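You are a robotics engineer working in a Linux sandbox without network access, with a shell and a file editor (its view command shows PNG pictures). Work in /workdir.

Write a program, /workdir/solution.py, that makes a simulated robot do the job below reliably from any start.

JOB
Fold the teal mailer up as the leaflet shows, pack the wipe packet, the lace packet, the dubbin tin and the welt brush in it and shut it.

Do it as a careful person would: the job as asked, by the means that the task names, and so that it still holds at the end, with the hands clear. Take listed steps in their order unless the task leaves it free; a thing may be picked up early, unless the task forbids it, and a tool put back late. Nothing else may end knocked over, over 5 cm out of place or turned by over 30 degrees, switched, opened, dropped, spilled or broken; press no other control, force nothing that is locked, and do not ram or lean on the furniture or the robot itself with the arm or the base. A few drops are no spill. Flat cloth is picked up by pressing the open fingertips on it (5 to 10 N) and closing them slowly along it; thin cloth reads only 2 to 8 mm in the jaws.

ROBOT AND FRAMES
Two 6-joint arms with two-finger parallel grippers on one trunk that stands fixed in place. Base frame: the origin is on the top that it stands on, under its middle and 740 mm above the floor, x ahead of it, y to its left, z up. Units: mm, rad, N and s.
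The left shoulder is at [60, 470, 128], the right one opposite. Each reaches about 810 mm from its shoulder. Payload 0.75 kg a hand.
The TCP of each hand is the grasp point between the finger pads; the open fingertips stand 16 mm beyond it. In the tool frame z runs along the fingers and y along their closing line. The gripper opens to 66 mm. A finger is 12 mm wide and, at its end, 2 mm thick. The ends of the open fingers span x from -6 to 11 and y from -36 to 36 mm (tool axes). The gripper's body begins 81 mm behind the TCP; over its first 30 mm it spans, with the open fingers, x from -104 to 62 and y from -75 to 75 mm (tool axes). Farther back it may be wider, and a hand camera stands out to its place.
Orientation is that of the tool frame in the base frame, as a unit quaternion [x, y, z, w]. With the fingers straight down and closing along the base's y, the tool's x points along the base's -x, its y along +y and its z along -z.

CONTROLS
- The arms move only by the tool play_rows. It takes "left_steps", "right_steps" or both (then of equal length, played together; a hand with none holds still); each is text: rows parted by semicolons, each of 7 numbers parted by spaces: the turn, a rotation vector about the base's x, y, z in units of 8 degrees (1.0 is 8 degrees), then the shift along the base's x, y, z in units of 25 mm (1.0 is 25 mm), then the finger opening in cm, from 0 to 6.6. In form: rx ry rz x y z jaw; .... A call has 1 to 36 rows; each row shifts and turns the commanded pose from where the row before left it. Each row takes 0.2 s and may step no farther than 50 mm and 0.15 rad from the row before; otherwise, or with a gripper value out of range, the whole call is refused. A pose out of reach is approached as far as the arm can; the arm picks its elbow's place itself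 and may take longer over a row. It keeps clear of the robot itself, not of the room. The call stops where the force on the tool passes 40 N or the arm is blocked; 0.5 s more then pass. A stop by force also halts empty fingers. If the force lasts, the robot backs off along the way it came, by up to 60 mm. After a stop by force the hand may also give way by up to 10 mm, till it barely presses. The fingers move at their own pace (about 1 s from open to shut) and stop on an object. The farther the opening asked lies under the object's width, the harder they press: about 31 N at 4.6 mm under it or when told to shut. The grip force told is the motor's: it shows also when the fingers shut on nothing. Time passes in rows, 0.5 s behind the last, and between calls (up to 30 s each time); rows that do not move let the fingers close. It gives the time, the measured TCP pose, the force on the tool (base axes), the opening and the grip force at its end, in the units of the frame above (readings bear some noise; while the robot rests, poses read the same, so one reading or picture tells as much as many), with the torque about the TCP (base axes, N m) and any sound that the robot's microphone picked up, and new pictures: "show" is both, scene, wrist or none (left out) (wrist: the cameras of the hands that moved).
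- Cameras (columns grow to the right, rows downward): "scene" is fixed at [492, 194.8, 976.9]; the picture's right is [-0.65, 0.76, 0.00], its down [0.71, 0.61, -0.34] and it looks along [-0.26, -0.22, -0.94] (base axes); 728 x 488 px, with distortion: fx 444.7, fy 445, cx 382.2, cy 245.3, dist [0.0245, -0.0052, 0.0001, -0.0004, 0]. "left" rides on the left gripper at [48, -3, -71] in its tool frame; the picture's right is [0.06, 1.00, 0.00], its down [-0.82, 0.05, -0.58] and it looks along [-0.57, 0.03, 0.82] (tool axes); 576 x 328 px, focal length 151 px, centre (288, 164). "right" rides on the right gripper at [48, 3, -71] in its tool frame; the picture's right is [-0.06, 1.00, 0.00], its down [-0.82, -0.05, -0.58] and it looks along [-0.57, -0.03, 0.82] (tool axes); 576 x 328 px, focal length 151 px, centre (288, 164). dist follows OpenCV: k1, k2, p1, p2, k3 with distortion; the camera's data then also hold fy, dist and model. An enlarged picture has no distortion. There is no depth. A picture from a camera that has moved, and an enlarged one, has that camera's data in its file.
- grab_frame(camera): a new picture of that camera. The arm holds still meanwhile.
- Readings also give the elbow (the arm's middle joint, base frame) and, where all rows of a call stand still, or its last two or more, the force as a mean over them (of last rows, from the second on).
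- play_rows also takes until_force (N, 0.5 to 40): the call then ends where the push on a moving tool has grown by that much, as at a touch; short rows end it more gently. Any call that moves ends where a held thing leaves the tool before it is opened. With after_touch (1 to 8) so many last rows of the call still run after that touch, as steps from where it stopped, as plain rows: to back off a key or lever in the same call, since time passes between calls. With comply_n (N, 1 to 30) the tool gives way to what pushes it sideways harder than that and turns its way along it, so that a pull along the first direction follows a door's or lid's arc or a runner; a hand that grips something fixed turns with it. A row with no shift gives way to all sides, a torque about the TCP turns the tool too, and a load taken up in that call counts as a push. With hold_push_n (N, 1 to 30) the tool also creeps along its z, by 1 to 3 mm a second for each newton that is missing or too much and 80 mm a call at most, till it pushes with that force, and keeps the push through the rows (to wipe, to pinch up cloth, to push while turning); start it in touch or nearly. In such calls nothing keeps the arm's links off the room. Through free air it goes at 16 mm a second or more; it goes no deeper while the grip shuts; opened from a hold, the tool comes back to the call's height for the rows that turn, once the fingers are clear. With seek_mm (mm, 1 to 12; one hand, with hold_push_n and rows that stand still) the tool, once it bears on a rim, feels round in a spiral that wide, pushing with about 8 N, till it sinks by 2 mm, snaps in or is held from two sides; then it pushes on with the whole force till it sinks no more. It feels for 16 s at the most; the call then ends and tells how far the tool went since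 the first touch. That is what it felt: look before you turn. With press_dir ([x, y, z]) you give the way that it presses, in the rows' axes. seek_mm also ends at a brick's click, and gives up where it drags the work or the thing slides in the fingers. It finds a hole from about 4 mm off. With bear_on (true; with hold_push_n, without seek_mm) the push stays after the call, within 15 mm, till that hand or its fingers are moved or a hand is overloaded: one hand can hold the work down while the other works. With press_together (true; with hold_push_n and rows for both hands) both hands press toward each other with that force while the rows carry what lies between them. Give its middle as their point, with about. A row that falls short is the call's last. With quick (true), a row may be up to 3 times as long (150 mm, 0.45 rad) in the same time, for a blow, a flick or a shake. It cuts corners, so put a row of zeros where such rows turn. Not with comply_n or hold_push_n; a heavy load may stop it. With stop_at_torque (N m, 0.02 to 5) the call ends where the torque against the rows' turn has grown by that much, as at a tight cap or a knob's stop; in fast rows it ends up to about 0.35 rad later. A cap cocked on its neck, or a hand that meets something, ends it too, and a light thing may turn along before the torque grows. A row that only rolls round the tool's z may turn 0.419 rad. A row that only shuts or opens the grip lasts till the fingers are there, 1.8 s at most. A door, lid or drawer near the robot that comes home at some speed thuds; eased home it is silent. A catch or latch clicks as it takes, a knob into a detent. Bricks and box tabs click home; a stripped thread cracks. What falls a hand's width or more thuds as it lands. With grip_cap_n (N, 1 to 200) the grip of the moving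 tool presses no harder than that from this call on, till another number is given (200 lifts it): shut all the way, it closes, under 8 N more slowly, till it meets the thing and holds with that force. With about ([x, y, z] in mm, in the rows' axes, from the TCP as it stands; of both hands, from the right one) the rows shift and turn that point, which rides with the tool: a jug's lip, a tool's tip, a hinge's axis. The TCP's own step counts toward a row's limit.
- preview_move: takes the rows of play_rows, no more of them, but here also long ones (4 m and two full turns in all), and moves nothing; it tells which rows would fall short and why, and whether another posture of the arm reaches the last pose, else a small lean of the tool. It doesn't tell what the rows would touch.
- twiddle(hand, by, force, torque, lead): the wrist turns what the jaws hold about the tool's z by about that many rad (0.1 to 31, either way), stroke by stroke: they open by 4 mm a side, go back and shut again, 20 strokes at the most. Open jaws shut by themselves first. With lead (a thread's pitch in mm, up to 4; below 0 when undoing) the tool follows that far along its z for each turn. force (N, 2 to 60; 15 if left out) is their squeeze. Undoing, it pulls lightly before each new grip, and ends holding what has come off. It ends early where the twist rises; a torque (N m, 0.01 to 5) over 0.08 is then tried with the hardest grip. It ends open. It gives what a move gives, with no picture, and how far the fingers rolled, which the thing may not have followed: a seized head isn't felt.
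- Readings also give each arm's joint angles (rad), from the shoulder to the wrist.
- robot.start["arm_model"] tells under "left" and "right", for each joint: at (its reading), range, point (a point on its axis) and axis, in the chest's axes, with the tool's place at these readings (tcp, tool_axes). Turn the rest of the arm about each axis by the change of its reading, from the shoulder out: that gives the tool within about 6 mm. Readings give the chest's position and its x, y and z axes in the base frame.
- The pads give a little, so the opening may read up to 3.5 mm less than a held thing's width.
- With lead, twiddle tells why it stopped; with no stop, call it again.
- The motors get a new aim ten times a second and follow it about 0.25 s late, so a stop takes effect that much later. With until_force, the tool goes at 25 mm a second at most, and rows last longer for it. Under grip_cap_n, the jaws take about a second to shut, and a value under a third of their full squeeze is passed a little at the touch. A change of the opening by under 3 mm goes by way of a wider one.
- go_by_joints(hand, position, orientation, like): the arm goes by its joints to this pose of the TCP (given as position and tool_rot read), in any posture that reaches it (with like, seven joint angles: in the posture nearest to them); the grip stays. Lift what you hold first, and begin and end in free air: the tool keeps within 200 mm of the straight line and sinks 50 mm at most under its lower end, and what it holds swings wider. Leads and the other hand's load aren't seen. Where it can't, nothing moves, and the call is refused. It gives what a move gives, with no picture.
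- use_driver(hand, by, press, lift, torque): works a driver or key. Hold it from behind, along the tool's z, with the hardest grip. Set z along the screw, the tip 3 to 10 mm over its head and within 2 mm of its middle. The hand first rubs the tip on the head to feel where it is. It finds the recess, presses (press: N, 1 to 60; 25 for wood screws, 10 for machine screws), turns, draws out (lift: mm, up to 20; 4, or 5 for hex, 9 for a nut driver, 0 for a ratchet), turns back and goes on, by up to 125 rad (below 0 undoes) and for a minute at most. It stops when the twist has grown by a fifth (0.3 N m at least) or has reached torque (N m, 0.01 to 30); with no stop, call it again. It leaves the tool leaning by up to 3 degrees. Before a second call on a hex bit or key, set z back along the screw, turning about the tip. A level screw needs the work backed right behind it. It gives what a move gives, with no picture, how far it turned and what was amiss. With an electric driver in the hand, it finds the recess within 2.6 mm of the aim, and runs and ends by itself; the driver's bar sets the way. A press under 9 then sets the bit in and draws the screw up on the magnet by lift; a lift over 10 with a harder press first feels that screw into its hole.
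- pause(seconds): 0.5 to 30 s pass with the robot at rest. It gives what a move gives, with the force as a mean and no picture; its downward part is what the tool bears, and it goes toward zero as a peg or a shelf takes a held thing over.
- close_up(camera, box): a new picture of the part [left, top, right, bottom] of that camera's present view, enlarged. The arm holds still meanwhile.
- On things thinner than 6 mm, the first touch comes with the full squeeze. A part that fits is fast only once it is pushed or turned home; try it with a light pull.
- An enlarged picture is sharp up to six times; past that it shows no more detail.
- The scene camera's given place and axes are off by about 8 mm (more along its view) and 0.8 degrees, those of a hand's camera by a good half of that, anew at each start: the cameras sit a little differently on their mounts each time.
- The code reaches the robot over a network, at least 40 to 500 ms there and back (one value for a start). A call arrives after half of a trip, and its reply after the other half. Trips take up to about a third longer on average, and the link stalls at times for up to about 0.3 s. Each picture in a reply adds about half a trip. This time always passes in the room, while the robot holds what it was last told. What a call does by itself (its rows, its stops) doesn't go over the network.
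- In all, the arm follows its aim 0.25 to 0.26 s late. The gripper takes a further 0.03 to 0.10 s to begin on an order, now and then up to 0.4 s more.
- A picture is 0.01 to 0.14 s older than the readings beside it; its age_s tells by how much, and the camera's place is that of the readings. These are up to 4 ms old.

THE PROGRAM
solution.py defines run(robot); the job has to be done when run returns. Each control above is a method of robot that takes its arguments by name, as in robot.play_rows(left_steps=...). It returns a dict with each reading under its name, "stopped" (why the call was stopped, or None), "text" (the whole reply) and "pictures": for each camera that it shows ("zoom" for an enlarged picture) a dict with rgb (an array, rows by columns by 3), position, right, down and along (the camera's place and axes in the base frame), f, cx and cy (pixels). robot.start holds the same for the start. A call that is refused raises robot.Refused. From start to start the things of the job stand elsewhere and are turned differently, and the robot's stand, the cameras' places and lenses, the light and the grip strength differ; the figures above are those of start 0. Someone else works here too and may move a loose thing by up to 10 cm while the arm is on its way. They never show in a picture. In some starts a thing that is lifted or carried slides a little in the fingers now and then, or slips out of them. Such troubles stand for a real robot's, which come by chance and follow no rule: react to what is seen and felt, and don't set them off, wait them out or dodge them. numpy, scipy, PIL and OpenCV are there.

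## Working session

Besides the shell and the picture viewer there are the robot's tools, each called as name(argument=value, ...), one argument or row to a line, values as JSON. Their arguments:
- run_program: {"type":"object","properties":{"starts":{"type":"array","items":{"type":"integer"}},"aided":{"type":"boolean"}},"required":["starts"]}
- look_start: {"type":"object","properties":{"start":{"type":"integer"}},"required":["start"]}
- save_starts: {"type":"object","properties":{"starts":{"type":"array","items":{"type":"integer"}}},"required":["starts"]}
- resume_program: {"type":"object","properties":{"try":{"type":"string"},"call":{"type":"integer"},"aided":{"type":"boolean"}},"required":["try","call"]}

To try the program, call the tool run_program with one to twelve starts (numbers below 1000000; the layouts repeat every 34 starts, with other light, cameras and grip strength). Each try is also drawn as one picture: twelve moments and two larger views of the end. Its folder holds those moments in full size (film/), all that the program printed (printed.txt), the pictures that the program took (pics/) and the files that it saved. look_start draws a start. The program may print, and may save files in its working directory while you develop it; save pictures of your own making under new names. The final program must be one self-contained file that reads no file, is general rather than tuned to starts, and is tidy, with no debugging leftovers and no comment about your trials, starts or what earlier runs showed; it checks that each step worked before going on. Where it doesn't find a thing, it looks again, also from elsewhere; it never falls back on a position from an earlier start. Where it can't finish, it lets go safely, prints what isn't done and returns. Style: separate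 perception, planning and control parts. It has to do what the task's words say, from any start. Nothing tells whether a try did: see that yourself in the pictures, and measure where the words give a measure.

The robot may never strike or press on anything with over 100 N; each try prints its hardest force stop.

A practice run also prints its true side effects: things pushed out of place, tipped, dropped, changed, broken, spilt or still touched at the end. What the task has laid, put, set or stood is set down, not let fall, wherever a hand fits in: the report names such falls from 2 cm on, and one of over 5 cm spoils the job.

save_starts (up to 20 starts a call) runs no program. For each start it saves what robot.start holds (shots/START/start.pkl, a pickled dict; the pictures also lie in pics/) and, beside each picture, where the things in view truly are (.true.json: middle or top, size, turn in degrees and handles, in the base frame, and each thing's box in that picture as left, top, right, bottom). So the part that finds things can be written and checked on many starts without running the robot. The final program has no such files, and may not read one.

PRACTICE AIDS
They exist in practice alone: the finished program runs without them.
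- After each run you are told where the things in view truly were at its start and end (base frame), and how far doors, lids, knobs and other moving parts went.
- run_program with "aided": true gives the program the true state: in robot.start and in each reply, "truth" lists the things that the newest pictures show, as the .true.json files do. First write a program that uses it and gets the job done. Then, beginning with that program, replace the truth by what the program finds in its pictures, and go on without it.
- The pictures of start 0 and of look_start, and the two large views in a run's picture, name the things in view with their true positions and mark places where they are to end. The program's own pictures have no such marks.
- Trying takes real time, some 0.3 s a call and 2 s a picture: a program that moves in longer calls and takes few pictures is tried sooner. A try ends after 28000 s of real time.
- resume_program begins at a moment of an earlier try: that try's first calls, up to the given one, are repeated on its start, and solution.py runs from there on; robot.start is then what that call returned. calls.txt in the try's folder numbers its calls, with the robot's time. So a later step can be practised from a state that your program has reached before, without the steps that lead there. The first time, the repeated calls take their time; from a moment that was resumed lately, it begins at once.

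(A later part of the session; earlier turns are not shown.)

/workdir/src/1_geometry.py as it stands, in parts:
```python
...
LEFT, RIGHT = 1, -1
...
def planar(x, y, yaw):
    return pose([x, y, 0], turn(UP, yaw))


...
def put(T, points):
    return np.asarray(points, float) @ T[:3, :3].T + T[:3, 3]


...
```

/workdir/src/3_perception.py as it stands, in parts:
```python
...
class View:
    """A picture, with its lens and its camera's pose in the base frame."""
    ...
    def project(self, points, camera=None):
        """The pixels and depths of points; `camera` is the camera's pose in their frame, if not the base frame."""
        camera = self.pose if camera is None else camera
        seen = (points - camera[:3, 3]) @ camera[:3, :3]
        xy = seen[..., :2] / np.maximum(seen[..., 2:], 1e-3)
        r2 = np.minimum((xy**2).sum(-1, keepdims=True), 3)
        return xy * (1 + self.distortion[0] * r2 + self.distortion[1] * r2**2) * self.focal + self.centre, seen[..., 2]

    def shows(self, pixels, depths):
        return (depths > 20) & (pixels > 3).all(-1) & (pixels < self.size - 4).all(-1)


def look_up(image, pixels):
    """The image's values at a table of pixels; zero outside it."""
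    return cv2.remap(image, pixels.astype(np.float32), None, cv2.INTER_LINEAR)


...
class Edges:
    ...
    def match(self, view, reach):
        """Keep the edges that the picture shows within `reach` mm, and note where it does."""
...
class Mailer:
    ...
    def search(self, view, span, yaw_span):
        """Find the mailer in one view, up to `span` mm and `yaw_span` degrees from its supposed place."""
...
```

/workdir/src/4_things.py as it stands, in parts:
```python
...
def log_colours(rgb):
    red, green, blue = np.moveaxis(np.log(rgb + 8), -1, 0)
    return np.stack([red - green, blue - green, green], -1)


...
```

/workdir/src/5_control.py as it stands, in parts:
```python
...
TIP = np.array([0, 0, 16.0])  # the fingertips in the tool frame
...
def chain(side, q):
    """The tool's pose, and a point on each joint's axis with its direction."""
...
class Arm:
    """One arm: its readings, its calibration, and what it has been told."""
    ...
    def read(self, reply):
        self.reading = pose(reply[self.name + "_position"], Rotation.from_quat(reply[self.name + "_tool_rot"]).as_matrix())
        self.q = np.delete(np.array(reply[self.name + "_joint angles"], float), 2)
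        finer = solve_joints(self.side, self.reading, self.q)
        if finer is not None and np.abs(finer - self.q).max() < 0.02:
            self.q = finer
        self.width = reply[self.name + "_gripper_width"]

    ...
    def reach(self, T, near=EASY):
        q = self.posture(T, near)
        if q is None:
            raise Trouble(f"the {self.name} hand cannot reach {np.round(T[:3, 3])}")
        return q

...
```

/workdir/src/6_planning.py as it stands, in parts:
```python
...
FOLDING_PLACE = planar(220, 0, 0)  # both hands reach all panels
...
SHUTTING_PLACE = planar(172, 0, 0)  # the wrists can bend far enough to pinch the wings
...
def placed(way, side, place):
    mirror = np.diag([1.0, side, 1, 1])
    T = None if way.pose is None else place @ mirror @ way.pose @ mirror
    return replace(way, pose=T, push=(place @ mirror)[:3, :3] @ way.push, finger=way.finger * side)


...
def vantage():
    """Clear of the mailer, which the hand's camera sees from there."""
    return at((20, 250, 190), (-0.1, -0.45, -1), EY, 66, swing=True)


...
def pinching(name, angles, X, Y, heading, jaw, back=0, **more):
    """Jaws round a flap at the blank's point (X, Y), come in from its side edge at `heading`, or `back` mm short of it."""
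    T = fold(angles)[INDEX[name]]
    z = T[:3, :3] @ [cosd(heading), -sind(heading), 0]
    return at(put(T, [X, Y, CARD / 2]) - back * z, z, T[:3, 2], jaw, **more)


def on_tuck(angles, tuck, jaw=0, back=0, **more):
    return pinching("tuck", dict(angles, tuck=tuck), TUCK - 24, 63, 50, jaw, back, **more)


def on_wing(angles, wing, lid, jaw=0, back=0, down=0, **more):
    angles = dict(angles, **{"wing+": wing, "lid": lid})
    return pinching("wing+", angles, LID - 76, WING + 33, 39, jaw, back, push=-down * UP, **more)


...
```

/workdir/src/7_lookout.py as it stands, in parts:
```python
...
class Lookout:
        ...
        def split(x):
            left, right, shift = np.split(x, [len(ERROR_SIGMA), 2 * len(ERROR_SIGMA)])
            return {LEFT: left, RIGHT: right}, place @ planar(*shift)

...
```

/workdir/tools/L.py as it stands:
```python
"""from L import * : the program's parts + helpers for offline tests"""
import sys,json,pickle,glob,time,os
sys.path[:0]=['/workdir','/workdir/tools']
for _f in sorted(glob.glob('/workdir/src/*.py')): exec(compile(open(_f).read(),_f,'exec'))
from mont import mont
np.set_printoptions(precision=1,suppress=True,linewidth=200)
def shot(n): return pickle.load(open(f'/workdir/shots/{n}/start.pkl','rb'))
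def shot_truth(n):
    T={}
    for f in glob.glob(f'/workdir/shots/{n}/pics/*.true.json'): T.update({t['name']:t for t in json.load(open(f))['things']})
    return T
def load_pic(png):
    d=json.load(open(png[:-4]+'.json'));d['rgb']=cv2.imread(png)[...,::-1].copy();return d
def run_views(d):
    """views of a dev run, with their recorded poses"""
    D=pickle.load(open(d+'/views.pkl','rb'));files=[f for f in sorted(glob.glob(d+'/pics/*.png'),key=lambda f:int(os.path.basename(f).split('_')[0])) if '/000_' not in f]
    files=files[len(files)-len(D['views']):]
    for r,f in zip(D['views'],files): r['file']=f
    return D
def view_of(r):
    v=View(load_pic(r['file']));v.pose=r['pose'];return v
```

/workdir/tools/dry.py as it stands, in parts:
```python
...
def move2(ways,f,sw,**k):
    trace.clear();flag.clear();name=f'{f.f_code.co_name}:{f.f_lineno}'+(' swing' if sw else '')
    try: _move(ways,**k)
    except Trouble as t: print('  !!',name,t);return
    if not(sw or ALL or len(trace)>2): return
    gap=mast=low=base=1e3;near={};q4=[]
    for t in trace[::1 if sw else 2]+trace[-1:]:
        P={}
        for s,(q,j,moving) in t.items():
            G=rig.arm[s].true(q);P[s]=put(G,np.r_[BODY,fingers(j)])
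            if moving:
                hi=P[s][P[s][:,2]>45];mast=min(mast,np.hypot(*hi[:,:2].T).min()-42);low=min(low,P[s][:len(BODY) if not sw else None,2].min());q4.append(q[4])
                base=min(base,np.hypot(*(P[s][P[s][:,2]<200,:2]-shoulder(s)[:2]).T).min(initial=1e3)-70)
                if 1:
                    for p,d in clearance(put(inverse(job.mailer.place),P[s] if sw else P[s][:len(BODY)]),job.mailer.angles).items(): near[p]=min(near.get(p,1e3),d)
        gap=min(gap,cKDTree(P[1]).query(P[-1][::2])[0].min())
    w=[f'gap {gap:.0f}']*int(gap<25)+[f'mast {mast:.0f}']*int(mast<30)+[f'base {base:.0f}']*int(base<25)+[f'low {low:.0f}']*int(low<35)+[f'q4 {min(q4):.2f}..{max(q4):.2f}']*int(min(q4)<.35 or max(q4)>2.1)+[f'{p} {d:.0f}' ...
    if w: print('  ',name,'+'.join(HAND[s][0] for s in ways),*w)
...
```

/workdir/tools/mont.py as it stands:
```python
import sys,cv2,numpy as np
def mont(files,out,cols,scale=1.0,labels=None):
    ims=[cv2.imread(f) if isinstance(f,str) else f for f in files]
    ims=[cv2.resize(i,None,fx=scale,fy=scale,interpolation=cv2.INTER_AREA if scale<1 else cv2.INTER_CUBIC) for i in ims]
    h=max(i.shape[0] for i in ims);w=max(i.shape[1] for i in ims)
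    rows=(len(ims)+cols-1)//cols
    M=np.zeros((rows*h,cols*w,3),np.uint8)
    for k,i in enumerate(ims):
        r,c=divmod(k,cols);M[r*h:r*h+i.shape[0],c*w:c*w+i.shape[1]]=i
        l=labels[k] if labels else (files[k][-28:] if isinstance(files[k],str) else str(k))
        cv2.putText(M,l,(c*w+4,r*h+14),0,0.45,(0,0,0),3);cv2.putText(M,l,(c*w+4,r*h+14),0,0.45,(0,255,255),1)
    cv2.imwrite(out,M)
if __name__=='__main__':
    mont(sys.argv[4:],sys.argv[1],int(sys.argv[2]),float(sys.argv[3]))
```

View /workdir/runs/069_start16/film.png

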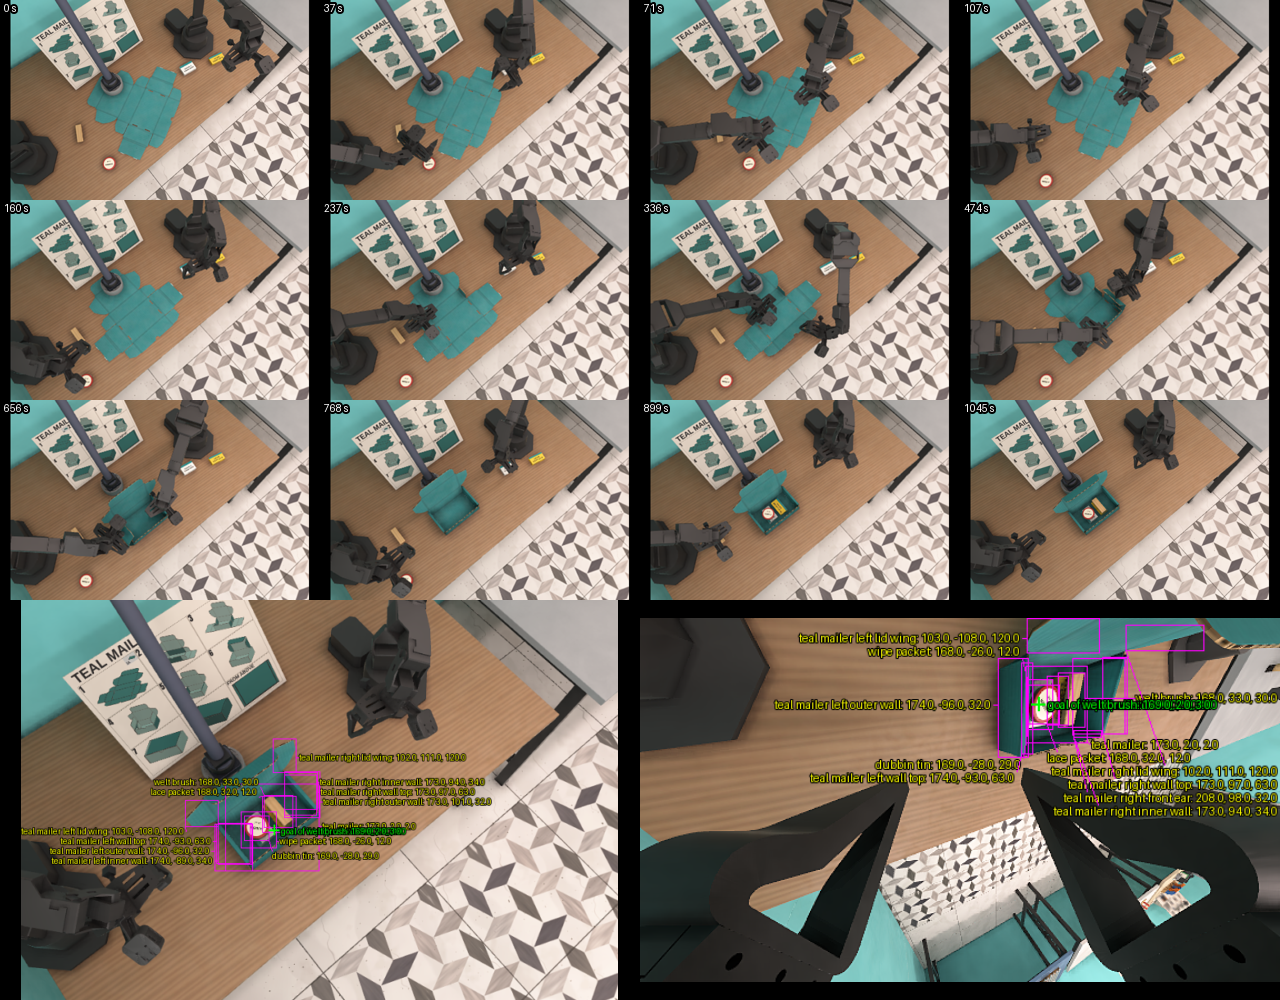

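```bash
cd /workdir/tools && cat > a.py <<'E'
from L import *
arm=Arm(RIGHT,shot(16));A={'back':84,'lid':0,'outer+':90}
v=arm.reach(placed(vantage(),RIGHT,SHUTTING_PLACE).pose)
print('vantage',v,chain(RIGHT,v)[1][2])
for back in (70,45,20,0):
    q=arm.reach(placed(on_wing(A,0,0,40,back),RIGHT,SHUTTING_PLACE).pose);print(back,np.round(q,2),chain(RIGHT,q)[1][2:4].ravel())
q=arm.reach(placed(on_wing(A,0,0,40,70),RIGHT,SHUTTING_PLACE).pose)
for t in np.linspace(0,1,8):
    T,p,_=chain(RIGHT,v+(q-v)*t);print('%.2f'%t,put(T,TIP)-[173,2,0],p[2])
E
python3 a.py; python3 mont.py /tmp/m.png 3 0.8 ../shots/16/pics/*{left,right,scene}.png ../shots/31/pics/*{left,right,scene}.png; tools/sl 069 31 17 . 4 2>/dev/null || ./sl 069 31 17 . 4
```

```text
vantage [ 0.7 -0.5  2.2  0.4  1.3  0.7] [ -13.5 -533.9  417.9]
70 [ 1.5 -0.6  2.4 -0.   0.7 -0.1] [  48.6 -595.3  406.8   75.4 -300.4  359. ]
45 [ 1.5 -0.5  2.4 -0.   0.6 -0.1] [  50.2 -573.6  415.6   77.5 -284.7  339.6]
20 [ 1.5 -0.5  2.4 -0.   0.5 -0.1] [  52.3 -549.4  423.3   79.5 -268.9  320.3]
0 [ 1.5 -0.4  2.4 -0.   0.5 -0.1] [  54.2 -528.5  428.1   81.1 -256.3  304.9]
0.00 [  19. -252.  190.] [ -13.5 -533.9  417.9]
0.14 [  11.1 -240.9  184.9] [  -8.9 -544.6  416.5]
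0.29 [   1.9 -229.   181.8] [  -2.8 -554.9  415. ]
0.43 [  -9.  -216.4  180.5] [   4.8 -564.8  413.5]
0.57 [ -22.3 -203.4  181. ] [  13.8 -574.   411.9]
0.71 [ -38.3 -190.3  183.2] [  24.2 -582.3  410.2]
0.86 [ -57.4 -177.8  187. ] [  35.8 -589.4  408.5]
1.00 [ -80.  -166.7  192.2] [  48.6 -595.3  406.8]
STEP 17 fold the wings in #568 t1063
 LOOK41 #571 (171 -1 0) err(-5.0 -0.1 -0.7) agree 0.88 lid=0/1 tuck=57/58 wing+=-1/0 wing-=0/1
  STOP stopped in row 12 (right hand): the arm was blocked (upper arm on some
 fold_wings:1802 #572 l(-34 191 183) e(0 0 0) F(-2 2 -1) w39 r(-16 -194 181) e(0 0 0) F(3 -0 -1) w40 | (176 -1 2) 1 
```

View /tmp/m.png

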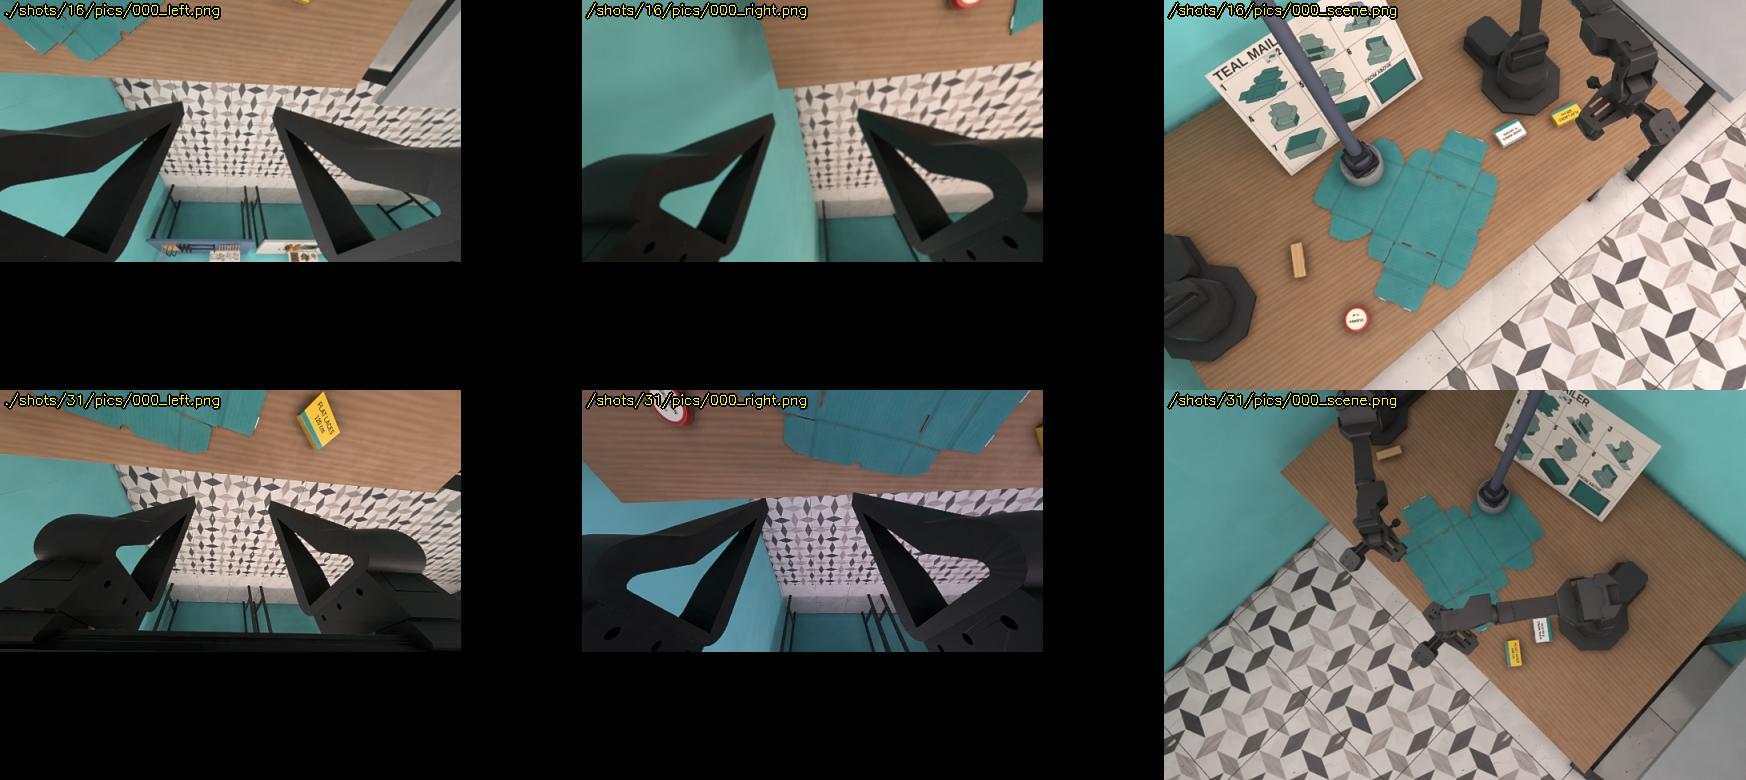

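```bash
cd /workdir/tools && cat > a.py <<'E'
from L import *
for n in range(34):
    S=shot(n);out=[]
    for name in ('scene','right','left'):
        v=View(S['pictures'][name]);res=[]
        for x in range(-150,400,25):
            P=np.array([[x,y,0] for y in range(-500,-1000,-4)],float);px,d=v.project(P);ok=v.shows(px,d)
            c=log_colours(look_up(v.image,px));wood=(c[:,0]>0.12)&(c[:,1]<-0.05)&ok;teal=(c[:,0]<-0.3)&ok
            i=np.flatnonzero(wood[:-4]&teal[3:-1]&teal[4:])
            if len(i): res.append(P[i[0],1]-6)
        if len(res)>1: out.append('%s %.0f'%(name[0],np.median(res)))
    print(n,*out,end=' | ')
print()
E
python3 a.py; python3 - <<'E'
import re
s=open('dry.py').read()
s=s.replace("gap=mast=low=base=1e3;","gap=mast=low=base=1e3;elb=0;ex=0;")
s=s.replace("                hi=P[s]","                e=chain(s,q)[1][2];elb=max(elb,abs(e[1]));ex=min(ex,e[0])\n                hi=P[s]")
s=s.replace("w=[f'gap","w=[f'ELBOW {elb:.0f} {ex:.0f}']*int(elb>520 or ex<-40)+[f'gap")
open('dry.py','w').write(s)
E
for n in 3 27; do python3 dry.py $n all 2>&1 | grep -E "ELBOW" | sed 's/\(ELBOW [0-9]* [-0-9]*\).*/\1/' | sort | uniq -c | sort -k1,1 | tr -s ' ' | tr '\n' ';'; echo; done
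```

```text
 1 away:48 l+r ELBOW 535 -9; 1 away:49 swing l+r ELBOW 523 -9; 1 away:49 swing l+r ELBOW 526 -5; 1 away:49 swing l+r ELBOW 539 -13; 1 crease_tuck:407 r ELBOW 558 0; 1 crease_tuck:407 swing r ELBOW 579 -11; 1 fold_wings:426 l+r ELBOW 574 0; 1 fold_wings:426 swing l+r ELBOW 594 -12; 1 fold_wings:427 l+r ELBOW 528 0; 1 fold_wings:431 l+r ELBOW 523 0; 1 hover:332 r ELBOW 534 -14; 1 hover:332 r ELBOW 535 -9; 1 hover:333 swing r ELBOW 522 0; 1 hover:333 swing r ELBOW 523 -2; 1 shut_lid:445 swing l ELBOW 535 -5; 1 shut_lid:447 swing r ELBOW 527 0; 2 away:49 swing l+r ELBOW 534 -13; 2 away:49 swing r ELBOW 534 -13; 2 hover:332 l ELBOW 534 -14; 3 away:49 swing l ELBOW 534 -13; 4 find:68 swing l+r ELBOW 535 -9;
 1 away:48 l+r ELBOW 533 0; 1 away:49 swing l+r ELBOW 529 0; 1 away:49 swing l+r ELBOW 539 -13; 1 crease_tuck:407 r ELBOW 558 0; 1 crease_tuck:407 swing r ELBOW 579 -11; 1 fold_wings:426 l+r ELBOW 574 0; 1 fold_wings:426 swing l+r ELBOW 594 -12; 1 fold_wings:427 l+r ELBOW 528 0; 1 fold_wings:431 l+r ELBOW 523 0; 1 hover:332 l ELBOW 535 -9; 1 hover:332 r ELBOW 522 0; 1 hover:332 r ELBOW 534 -14; 1 hover:332 r ELBOW 535 -9; 1 hover:333 l ELBOW 520 0; 1 hover:333 swing l ELBOW 536 0; 1 hover:333 swing l ELBOW 538 -6; 1 hover:333 swing r ELBOW 528 0; 1 shut_lid:445 swing l ELBOW 535 -5; 1 shut_lid:447 swing r ELBOW 527 0; 2 away:49 swing l+r ELBOW 534 -13; 2 away:49 swing r ELBOW 534 -13; 2 hover:332 l ELBOW 534 -14; 3 away:49 swing l ELBOW 534 -13; 4 find:68 swing l+r ELBOW 535 -9;Traceback (most recent call last):
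  File "/workdir/tools/a.py", line 8, in <module>
    c=log_colours(look_up(v.image,px));wood=(c[:,0]>0.12)&(c[:,1]<-0.05)&ok;teal=(c[:,0]<-0.3)&ok
                  ~~~~~~~^^^^^^^^^^^^
  File "/workdir/src/3_perception.py", line 45, in look_up
    return cv2.remap(image, pixels.astype(np.float32), None, cv2.INTER_LINEAR)
           ~~~~~~~~~^^^^^^^^^^^^^^^^^^^^^^^^^^^^^^^^^^^^^^^^^^^^^^^^^^^^^^^^^^
cv2.error: OpenCV(4.12.0) /io/opencv/modules/imgproc/src/imgwarp.cpp:1821: error: (-215:Assertion failed) ((map1.type() == CV_32FC2 || map1.type() == CV_16SC2) && map2.empty()) || (map1.type() == CV_32FC1 && map2.type() == CV_32FC1) in function 'remap'
```

```bash
cd /workdir/tools && sed -i 's/look_up(v.image,px))/look_up(v.image,px[None])[0])/' a.py && python3 a.py; cat ../src/3_perception.py
```

```text
0 s -650 r -586 | 1 s -670 r -642 | 2 r -554 | 3 s -662 r -626 | 4 s -638 r -634 | 5 s -606 | 6 r -722 | 7 s -550 r -526 | 8 s -682 r -642 | 9 s -682 r -598 | 10 s -602 | 11 s -654 r -614 | 12 r -764 | 13 s -654 r -598 | 14 s -698 r -682 | 15 s -714 | 16 s -542 r -550 | 17 s -602 | 18 s -654 r -602 | 19 s -678 r -642 | 20 r -626 | 21 s -718 | 22 s -618 | 23 s -658 r -666 | 24 s -706 r -724 | 25 s -694 r -676 | 26 s -706 r -702 | 27 s -662 r -622 | 28 s -604 | 29 s -654 r -676 | 30 r -656 | 31 s -562 r -548 | 32 s -650 r -682 | 33 | 
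# ======================================================================================
# Perception: pictures, and the mailer in them
# ======================================================================================

TEAL = 0.13  # (green - red) / (green + red) above which a pixel is taken for the card
WOOD = -0.04  # and below which it is taken for the table


def tealness(rgb):
    return (rgb[..., 1] - rgb[..., 0]) / (rgb[..., 1] + rgb[..., 0] + 20)


def told_pose(picture):
    axes = np.c_[picture["right"], picture["down"], picture["along"]]
    return pose(picture["position"], Rotation.from_matrix(axes).as_matrix())


class View:
    """A picture, with its lens and its camera's pose in the base frame."""

    def __init__(self, picture, correction=np.eye(4)):
        self.image = cv2.GaussianBlur(picture["rgb"].astype(np.float32), (0, 0), 0.8)
        self.teal = tealness(self.image)
        self.size = np.array(self.teal.shape[::-1])
        self.f = picture["f"]
        self.focal = np.array([self.f, picture.get("fy", self.f)])
        self.centre = np.array([picture["cx"], picture["cy"]]) - 0.5
        self.distortion = picture.get("dist", (0, 0))
        self.pose = correction @ told_pose(picture)

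    def project(self, points, camera=None):
        """The pixels and depths of points; `camera` is the camera's pose in their frame, if not the base frame."""
        camera = self.pose if camera is None else camera
        seen = (points - camera[:3, 3]) @ camera[:3, :3]
        xy = seen[..., :2] / np.maximum(seen[..., 2:], 1e-3)
        r2 = np.minimum((xy**2).sum(-1, keepdims=True), 3)
        return xy * (1 + self.distortion[0] * r2 + self.distortion[1] * r2**2) * self.focal + self.centre, seen[..., 2]

    def shows(self, pixels, depths):
        return (depths > 20) & (pixels > 3).all(-1) & (pixels < self.size - 4).all(-1)


def look_up(image, pixels):
    """The image's values at a table of pixels; zero outside it."""
    return cv2.remap(image, pixels.astype(np.float32), None, cv2.INTER_LINEAR)


def card_distance(placed, eye, points):
    """For each panel and point, how far from the eye the line of sight meets that panel, in units of the point's own distance."""
    eyes = np.einsum("kji,kj->ki", placed[:, :3, :3], eye - placed[:, :3, 3])[:, None]
    rays = (points - eye) @ placed[:, :3, :3]
    own = np.arange(len(placed))[:, None]
    nearest = np.full(rays.shape[:2], np.inf)
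    for face in (0.3, CARD - 0.3):
        t = (face - eyes[..., 2]) / np.where(rays[..., 2] == 0, 1e-9, rays[..., 2])
        met = (t > 0) & (panel_at(eyes[..., :2] + rays[..., :2] * t[..., None]) == own)
        nearest = np.minimum(nearest, np.where(met, t, np.inf))
    return nearest


class Edges:
    """Where a picture should change from the card's teal to the table or to the card's brown cut.

    `margin` is how far, in mm, no other panel may lie beyond an edge against the table.
    """

    def __init__(self, view, camera, placed, margin=1.5, panels=None):
        eye = camera[:3, 3]
        chosen = np.flatnonzero(np.ones(len(SAMPLES.panel)) if panels is None else panels[SAMPLES.panel])
        self.panel, crease = SAMPLES.panel[chosen], SAMPLES.crease[chosen]
        axes = placed[self.panel, :3, :3]
        upper = ((eye - placed[self.panel, :3, 3]) * axes[:, :, 2]).sum(1) > CARD / 2
        self.local = np.c_[SAMPLES.xy[chosen], np.where(crease, CARD / 2, upper * CARD), np.ones(len(chosen))]
        points = self.place(placed)
        ray = unit(points - eye)
        tangent, outward = (np.einsum("nij,nj->ni", axes, v[chosen]) for v in (SAMPLES.tangent, SAMPLES.outward))
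        across = unit(np.cross(ray, tangent))
        facing = (across * outward).sum(1)
        across *= np.where(facing < 0, -1, 1)[:, None]
        cut = np.maximum(0, -(outward * ray).sum(1)) * CARD * ~crease
        self.bulge = crease * CARD / 2

        distance = np.linalg.norm(points - eye, axis=1)
        met = card_distance(placed, eye, points + across * (self.bulge - 0.6)[:, None])
        met[self.panel, np.arange(len(chosen))] = np.inf
        visible = (1 - met.min(0)) * distance < 2.5
        clear = np.ones(len(chosen), bool)
        for gap in np.arange(1.5, margin + 0.1, 3):
            clear &= np.isinf(card_distance(placed, eye, points + across * (self.bulge + cut + gap)[:, None])).all(0)

        self.pixel, depth = view.project(points, camera)
        self.scale = view.f / np.maximum(depth, 1)  # pixels a mm
        along = view.project(points + tangent, camera)[0] - self.pixel
        self.normal = unit(np.c_[-along[:, 1], along[:, 0]])
        self.normal *= np.sign((self.normal * (view.project(points + across, camera)[0] - self.pixel)).sum(1))[:, None]
        self.clear = clear
        self.keep(visible & view.shows(self.pixel, depth) & (clear | (cut * self.scale > 1.2)))

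    def keep(self, which):
        for name, value in vars(self).items():
            setattr(self, name, value[which])

    def place(self, placed):
        return np.einsum("nij,nj->ni", placed[self.panel, :3], self.local)

    def profiles(self, image, offsets):
        """The image across each edge, at offsets in pixels."""
        steps = offsets + (self.bulge * self.scale)[:, None]
        return look_up(image, self.pixel[:, None] + self.normal[:, None] * steps[..., None])

    def match(self, view, reach):
        """Keep the edges that the picture shows within `reach` mm, and note where it does."""
        if not len(self.panel):
            self.found = self.pixel
            return
        limit = np.clip(reach * self.scale, 2.5, 70)[:, None]
        offsets = np.arange(-int(limit.max()) - 4, int(limit.max()) + 5)
        colours = self.profiles(view.image, offsets)
        teal, excess = tealness(colours), colours[..., 1] - colours[..., 0]

        def shifted(table, by):
            return np.roll(table, -by, 1)

        drop = shifted(excess, -1) - shifted(excess, 1)
        beyond = np.minimum.reduce([shifted(teal, by) for by in (1, 2, 3, 4)])
        good = (shifted(teal, -2) > TEAL) & (beyond < np.minimum(shifted(teal, -2) - 0.12, WOOD if reach > 2.6 else 0.15))
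        good &= (drop >= shifted(drop, -1)) & (drop >= shifted(drop, 1)) & (drop > 4) & (np.abs(offsets) <= limit)
        merit = np.where(good, np.sqrt(np.abs(drop)) * (1.5 - np.abs(offsets) / limit), 0)
        rows, best = np.arange(len(merit)), np.clip(merit.argmax(1), 1, len(offsets) - 2)
        before, peak, after = (drop[rows, best + by] for by in (-1, 0, 1))
        fraction = np.clip((before - after) / np.minimum(2 * (before - 2 * peak + after), -1e-6), -0.5, 0.5)
        self.found = self.pixel + self.normal * (offsets[best] + fraction)[:, None]
        self.keep(merit[rows, best] > 0)

    def misfit(self, view, camera, placed):
        return ((view.project(self.place(placed), camera)[0] - self.found) * self.normal).sum(1) / self.scale

    def support(self, view):
        """How many of the edges the picture bears out, less those that it gainsays."""
        if not len(self.panel):
            return 0.0
        teal = self.profiles(view.teal, np.maximum(self.scale, 0.8)[:, None] * np.arange(-4, 4.1))
        inner, outer = teal[:, :5].max(1), teal[:, 3:].min(1)
        seen = (inner > TEAL) & (outer < np.minimum(inner - 0.12, 0.15)) & (teal[:, :5].argmax(1) <= teal[:, 3:].argmin(1) + 3)
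        return float(seen.sum() - (inner < WOOD).sum() - 0.5 * (~seen & (outer > TEAL)).sum())


@dataclass
class Fit:
    x: np.ndarray
    covariance: np.ndarray
    inliers: int


def fit_model(views, state, sigma, reach, panels=None):
    """Fit parameters, with a zero-mean prior of width sigma, to edges that lie up to `reach` mm off.

    state(x) gives the views' cameras in the mailer's frame, and the crease angles.
    """
    sigma = np.asarray(sigma, float)
    x = np.zeros(len(sigma))
    for span in [r for r in (30, 25, 18, 12, 8, 5, 3, 2, 1.5) if r <= reach]:
        cameras, angles = state(x)
        edges = [Edges(view, camera, fold(angles), 5 if span > 2.6 else 1.5, panels) for view, camera in zip(views, cameras)]
        for view, found in zip(views, edges):
            found.match(view, span)

        def residuals(x):
            cameras, angles = state(x)
            placed = fold(angles)
            return np.concatenate([e.misfit(v, c, placed) for v, c, e in zip(views, cameras, edges)])

        x, misfit, covariance = robust_step(residuals, x, sigma, span / 5, 0.25 / max(span / 5, 0.5) ** 2)
    return Fit(x, covariance, int((np.abs(misfit) < 0.7).sum()))


def fit_camera(view, place, ahead, sigma, reach):
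    """Fit a view's camera pose to the flat blank at `place`, turning it about a point `ahead` mm before it.

    Returns the pose of that point's frame as fitted, and the fit.
    """
    about = pose([0, 0, ahead])
    start = inverse(place) @ view.pose @ about
    fit = fit_model([view], lambda x: ([start @ twist(x) @ inverse(about)], {}), sigma, reach)
    return place @ start @ twist(fit.x), fit


class Mailer:
    """What is known of the mailer: its place on the table and its crease angles."""

    def __init__(self, place=np.eye(4)):
        self.place = place
        self.angles = {name: 0.0 for name in PANELS}

    def search(self, view, span, yaw_span):
        """Find the mailer in one view, up to `span` mm and `yaw_span` degrees from its supposed place."""
        placed = fold(self.angles)
        for step, yaw_step in ((12, 5), (4, 1.5)):
            camera = inverse(self.place) @ view.pose
            ground = np.stack(np.meshgrid(np.arange(-330, 170, 10), np.arange(-270, 271, 10), [1.5]), -1).reshape(-1, 3)
            met = card_distance(placed, camera[:3, 3], ground).min(0)
            on = np.isfinite(met)
            shape = on.reshape(55, 50).astype(np.uint8)
            around = (cv2.dilate(shape, np.ones((7, 7))) > shape).ravel()
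            points = np.r_[camera[:3, 3] + (ground[on] - camera[:3, 3]) * met[on, None], ground[around]]
            weights = np.r_[np.ones(on.sum()), -np.ones(around.sum())]
            card = np.float32(view.teal > TEAL) - np.float32(view.teal < WOOD)
            offsets = np.arange(-span, span + 1, step)
            shifts = np.stack(np.meshgrid(offsets, offsets, [0]), -1).reshape(-1, 3)
            options = []
            for yaw in yaw_of(self.place) + np.radians(np.arange(-yaw_span, yaw_span + 0.1, yaw_step)):
                turned = planar(*self.place[:2, 3], yaw)
                score = look_up(card, view.project(put(turned, points) + shifts[:, None])[0]) @ weights
                options.append((score.max(), pose(shifts[score.argmax()]) @ turned))
            score, self.place = max(options, key=lambda option: option[0])
            span, yaw_span = step, yaw_step
        return score / len(weights)

    def refine(self, views, reach, slack, panels=None):
        """Fit the place, and the angles named in `slack` (with how many degrees each may be off)."""

        def state(x):
            angles = dict(self.angles, **{name: self.angles[name] + d for name, d in zip(slack, x[3:])})
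            return [inverse(self.place @ planar(*x[:3])) @ view.pose for view in views], angles

        fit = fit_model(views, state, [10, 10, 0.08, *slack.values()], reach, panels)
        self.angles = state(fit.x)[1]
        self.place = self.place @ planar(*fit.x[:3])
        return fit

    def edges(self, views, angles, panels=None):
        placed = fold(angles)
        return [Edges(view, inverse(self.place) @ view.pose, placed, panels=panels) for view in views]

    def choose(self, views, options):
        """Adopt that one of the options, each giving the angles of some creases, which the views bear out best."""
        panels = carried_by(options[0])

        def support(angles):
            return sum(edges.support(view) for view, edges in zip(views, self.edges(views, angles, panels)))

        self.angles = max((dict(self.angles, **option) for option in options), key=support)

    def agreement(self, views, panels=None):
        """The share of its edges that the views bear out, less the share that they gainsay."""
        edges = self.edges(views, self.angles, panels)
        return sum(e.support(view) for view, e in zip(views, edges)) / (1 + sum(len(e.panel) for e in edges))
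```

```bash
cd /workdir/tools && cat > a.py <<'E'
from L import *
arm=Arm(RIGHT,shot(16));A={'back':84,'lid':0,'outer+':90}
def el(w,P=SHUTTING_PLACE):
    q=arm.reach(placed(w,RIGHT,P).pose);return '%.0f q4 %.2f'%(-chain(RIGHT,q)[1][2][1],q[4])
print('wing')
for X,Y,h in ((-196,120.6,39),(-196,152,39),(-173,152,39),(-196,152,25),(-185,152,25),(-173,152,25),(-196,152,15)): print(X,Y,h,el(pinching('wing+',A,X,Y,h,40)))
print('tuck')
for X,Y,h in ((-259,63,50),(-259,95,50),(-245,95,50),(-259,95,35),(-250,95,35),(-259,95,20),(-259,63,40)): print(X,Y,h,el(pinching('tuck',A,X,Y,h,40)))
for t in (0,20,40,60,90,120): print(t,el(on_tuck(A,t)),el(on_tuck(A,t,30,60)),el(on_tuck(A,t,30,35)))
print('vantage',[el(vantage(),P) for P in (SHUTTING_PLACE,planar(160,-20,-.1),planar(172,-100,0),planar(80,-60,0),FOLDING_PLACE)])
E
python3 a.py
```

```text
wing
-196 120.6 39 528 q4 0.46
-196 152 39 563 q4 0.49
-173 152 39 550 q4 0.39
-196 152 25 526 q4 0.80
-185 152 25 522 q4 0.76
-173 152 25 517 q4 0.71
-196 152 15 494 q4 1.01
tuck
-259 63 50 513 q4 0.38
-259 95 50 547 q4 0.40
-245 95 50 542 q4 0.35
-259 95 35 513 q4 0.77
-250 95 35 511 q4 0.74
-259 95 20 467 q4 1.11
-259 63 40 493 q4 0.64
0 513 q4 0.38 571 q4 0.56 548 q4 0.48
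20 499 q4 0.55 546 q4 0.74 528 q4 0.65
40 471 q4 0.81 504 q4 1.01 492 q4 0.92
60 438 q4 1.06 461 q4 1.24 453 q4 1.16
90 386 q4 1.39 405 q4 1.52 398 q4 1.47
120 332 q4 1.70 348 q4 1.79 341 q4 1.75
vantage ['534 q4 1.27', '576 q4 1.27', '500 q4 1.54', '628 q4 1.41', '502 q4 1.29']
```

```bash
cd /workdir; tools/sl 069 2 12 . 30; tools/sl 069 2 13 . 3; echo; tools/sl 069 7 12 . 30; tools/sl 069 7 13 . 14; echo; tools/sl 069 3 13 . 40
```

```text
STEP 12 pack the wipe packet #436 t638
 LOOK35 #439 (231 3 0) err(-2.6 1.3 0.3) agree 0.84
 grasp:1429 #444 l(0 94 30) e(0 -1 0) F(2 -4 -1) w36 | (234 2 2) 0  inner+=98
 grasp:1430 #445 l(-1 94 30) e(-1 -1 0) F(2 -3 0) w8
 LOOK36 #454 (172 2 -1) err(-3.1 1.5 0.5) agree 0.71
 hover:1708 #455 l(18 247 192) e(0 -2 1) F(-0 -1 -2) w66 | (175 0 2) -1 
 SPOT v157 wipe packet 0.86 (-1 303 0) true (5 303 9) dyaw 1 tilt 0
 SPOT v158 wipe packet 0.90 (165 -30 3) true (169 -30 9) dyaw 0 tilt 0
STEP 13 pack the lace packet #477 t693
 LOOK37 #483 (209 -167 50) err(-9.3 55.7 90.5) agree -0.13
pack the lace packet: the mailer does not look as expected

STEP 12 pack the wipe packet #438 t634
 LOOK35 #441 (232 1 1) err(-3.5 -3.0 -0.5) agree 0.79
 grasp:1429 #446 l(-0 94 30) e(-0 -1 0) F(-1 1 -2) w36 | (235 4 2) 2 
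 grasp:1430 #447 l(-1 94 31) e(-1 -1 1) F(0 -0 0) w9 | (235 2 2) 2 
 LOOK36 #459 (172 -1 0) err(-3.7 -2.7 0.2) agree 0.61
 hover:1708 #460 l(21 250 193) e(0 -1 2) F(-0 0 -2) w66 | (176 2 2) 0 
 SPOT v138 wipe packet 0.83 (142 319 0) true (144 321 9) dyaw -1 tilt 0
 SPOT v139 wipe packet 0.94 (167 -21 3) true (172 -29 12) dyaw 0 tilt 0
STEP 13 pack the lace packet #479 t685
 LOOK37 #482 (172 -1 0) err(-3.8 -2.6 0.3) agree 0.59
 hover:1708 #483 l(20 251 194) e(-0 1 3) F(-1 0 -2) w66
 SPOT v143 lace packet 0.73 (-12 351 0) true (-9 354 9) dyaw 0 tilt 0
 SPOT v144 lace packet 0.53 (-48 286 0) true (-47 290 9) dyaw 1 tilt 0
 hover:1708 #497 l(-219 292 119) e(-1 -1 -1) F(-0 -0 -2) w24
 SPOT v145 lace packet 0.75 (-51 287 0) true (-47 290 9) dyaw 0 tilt 0
  STOP stopped in row 1 (left hand): the force on the tool passed its limit a
pack the lace packet: stopped in row 1 (left hand): the force on the tool passed its limit at 40 N (the readings are from after the stop); the commanded pose is now the measur
  STOP stopped in row 1 (left hand): the force on the tool changed by as much
 lower_load:1448 #516 l(-2 22 30) e(0 0 0) F(-0 2 1) w38 | (271 -85 43) -25 45 lid=69 top+=76
while backing off: stopped in row 1 (left hand): the force on the tool changed by as much as was asked; the commanded pose now lies on the row's line, as far along as the tool
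 release:1452 #517 l(-1 21 34) e(1 -1 4) F(0 -0 2) w52 | (274 -87 40) -25 41 lid=64
 swing_up:1462 #520 l(22 249 191) e(2 -1 1) F(2 -1 1) w66 | (280 -85 2) -18  lid=35

STEP 13 pack the lace packet #458 t774
 LOOK36 #461 (172 -0 -0) err(-0.9 -2.1 -0.1) agree 0.83
 hover:1708 #462 l(20 252 195) e(0 2 4) F(0 -0 -2) w66
 SPOT v149 lace packet 0.71 (366 317 0) true (366 320 9) dyaw 0 tilt 0
  STOP stopped in row 16 (left hand): the held thing left the tool; the comma
pack the lace packet: stopped in row 16 (left hand): the held thing left the tool; the commanded pose is now the measured one
 release:1452 #475 l(-2 103 86) e(0 0 4) F(3 -4 -1) w14
 swing_up:1462 #478 l(20 249 191) e(-0 -1 1) F(2 -2 2) w66
 release:1452 #479 r(81 -246 191) e(-0 1 1) F(1 1 -1) w66
 swing_up:1462 #482 r(19 -249 190) e(-1 1 -0) F(2 1 2) w66
 LOOK37 #485 (172 -0 -0) err(-1.0 -2.1 -0.0) agree 0.83
 hover:1708 #486 l(20 249 192) e(-1 -1 1) F(-0 -1 -2) w66
 SPOT v153 lace packet 0.00 (478 340 0) true (172 211 9) dyaw -85 tilt 0
pack the lace packet: the lace packet is not where it was
 release:1452 #492 l(193 318 43) e(-1 1 -1) F(-1 0 1) w66
 swing_up:1462 #495 l(20 251 190) e(0 1 0) F(0 -1 2) w66
 release:1452 #496 r(18 -250 189) e(-2 0 -1) F(1 0 0) w66
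 swing_up:1462 #499 r(19 -249 189) e(-1 1 -1) F(0 -0 1) w66
 LOOK38 #502 (172 -0 -0) err(-0.9 -2.0 -0.1) agree 0.82
 SPOT v157 lace packet 0.47 (176 208 0) true (172 211 9) dyaw 0 tilt 0
 SPOT v158 lace packet 0.68 (172 207 0) true (172 211 9) dyaw 0 tilt 0
 SPOT v159 lace packet 0.00 (149 -618 0) true (172 211 9) dyaw 1 tilt 0
 hover:1708 #507 l(39 331 199) e(1 1 -2) F(1 1 -1) w66
 SPOT v160 lace packet 0.73 (172 208 0) true (172 211 9) dyaw 0 tilt 0
 SPOT v161 lace packet 0.75 (167 22 3) true (167 32 12) dyaw 0 tilt 0
```

```bash
cd /workdir && python3 - <<'E'
import re,glob,numpy as np
for d in sorted(glob.glob('runs/069_*')+glob.glob('runs/064_*')):
    seen={};out=[];step=0;pm=None
    for l in open(d+'/log.txt'):
        if l.startswith('STEP'): step=l.split()[1]
        m=re.match(r' SPOT v(\d+) (\w+) \w+ ([-\d.]+) \((.*?)\) true \((.*?)\)',l)
        if m:
            p=np.array(m[5].split(),float)
            if m[2] in seen and np.linalg.norm(p-seen[m[2]])>8 and p[2]<11: out.append(f's{step} {m[2]} {seen[m[2]][:2].astype(int)}>{p[:2].astype(int)}')
            seen[m[2]]=p
        m=re.search(r'\| \((.*?)\) (-?\d+)',l)
        if m:
            p=np.array(m[1].split(),float)
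            if pm is not None and np.linalg.norm((p-pm)[:2])>30 and not re.search('slide|drag|grasp',l[:16]): out.append(f'MAILER s{step} {l.split()[0]} {(p-pm)[:2].astype(int)}')
            pm=p
    if '069' in d: print(d[5:],'; '.join(o for o in out if not o.startswith('s1 ')).replace('  ',' '))
E
```

```text
069_start0 MAILER s9 raise_back_w:1627 [121  9]; MAILER s12 hover:1708 [-66  1]; s12 wipe [172 371]>[228 322]; s13 lace [274 323]>[302 305]
069_start11 MAILER s9 raise_back_w:1627 [112 11]; MAILER s12 hover:1708 [-62  4]; s15 welt [ 63 -318]>[ 64 -244]
069_start16 MAILER s9 raise_back_w:1627 [127 12]; MAILER s12 hover:1708 [-57 -4]; s13 lace [214 489]>[282 497]
069_start2 MAILER s9 raise_back_w:1627 [122 12]; MAILER s12 hover:1708 [-59 -2]; s12 wipe [ 5 303]>[169 -30]; MAILER s13 release:1452 [ 43 -223]
069_start23 MAILER s9 raise_back_w:1627 [116  7]; MAILER s12 hover:1708 [-60 -4]; s12 wipe [173 325]>[219 267]; s15 welt [ 282 -319]>[ 300 -258]
069_start3 MAILER s9 raise_back_w:1627 [123 10]; MAILER s12 hover:1708 [-60 -3]; s13 lace [366 320]>[172 211]
069_start30 MAILER s9 raise_back_w:1627 [120 11]; MAILER s12 hover:1708 [-56 -1]
069_start31 MAILER s9 raise_back_w:1627 [120  7]; MAILER s12 hover:1708 [-61 -2]; s12 wipe [196 391]>[260 354]; s13 lace [307 376]>[325 368]; s15 welt [ 123 -341]>[ 153 -275]
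069_start7 MAILER s9 raise_back_w:1627 [116  7]; MAILER s12 hover:1708 [-59  0]; s13 lace [ -9 354]>[-47 290]; MAILER s13 lower_load:1448 [ 95 -87]
069_start8 MAILER s9 raise_back_w:1627 [125 18]; MAILER s12 hover:1708 [-61  0]; s12 wipe [ 59 326]>[ 60 253]
```

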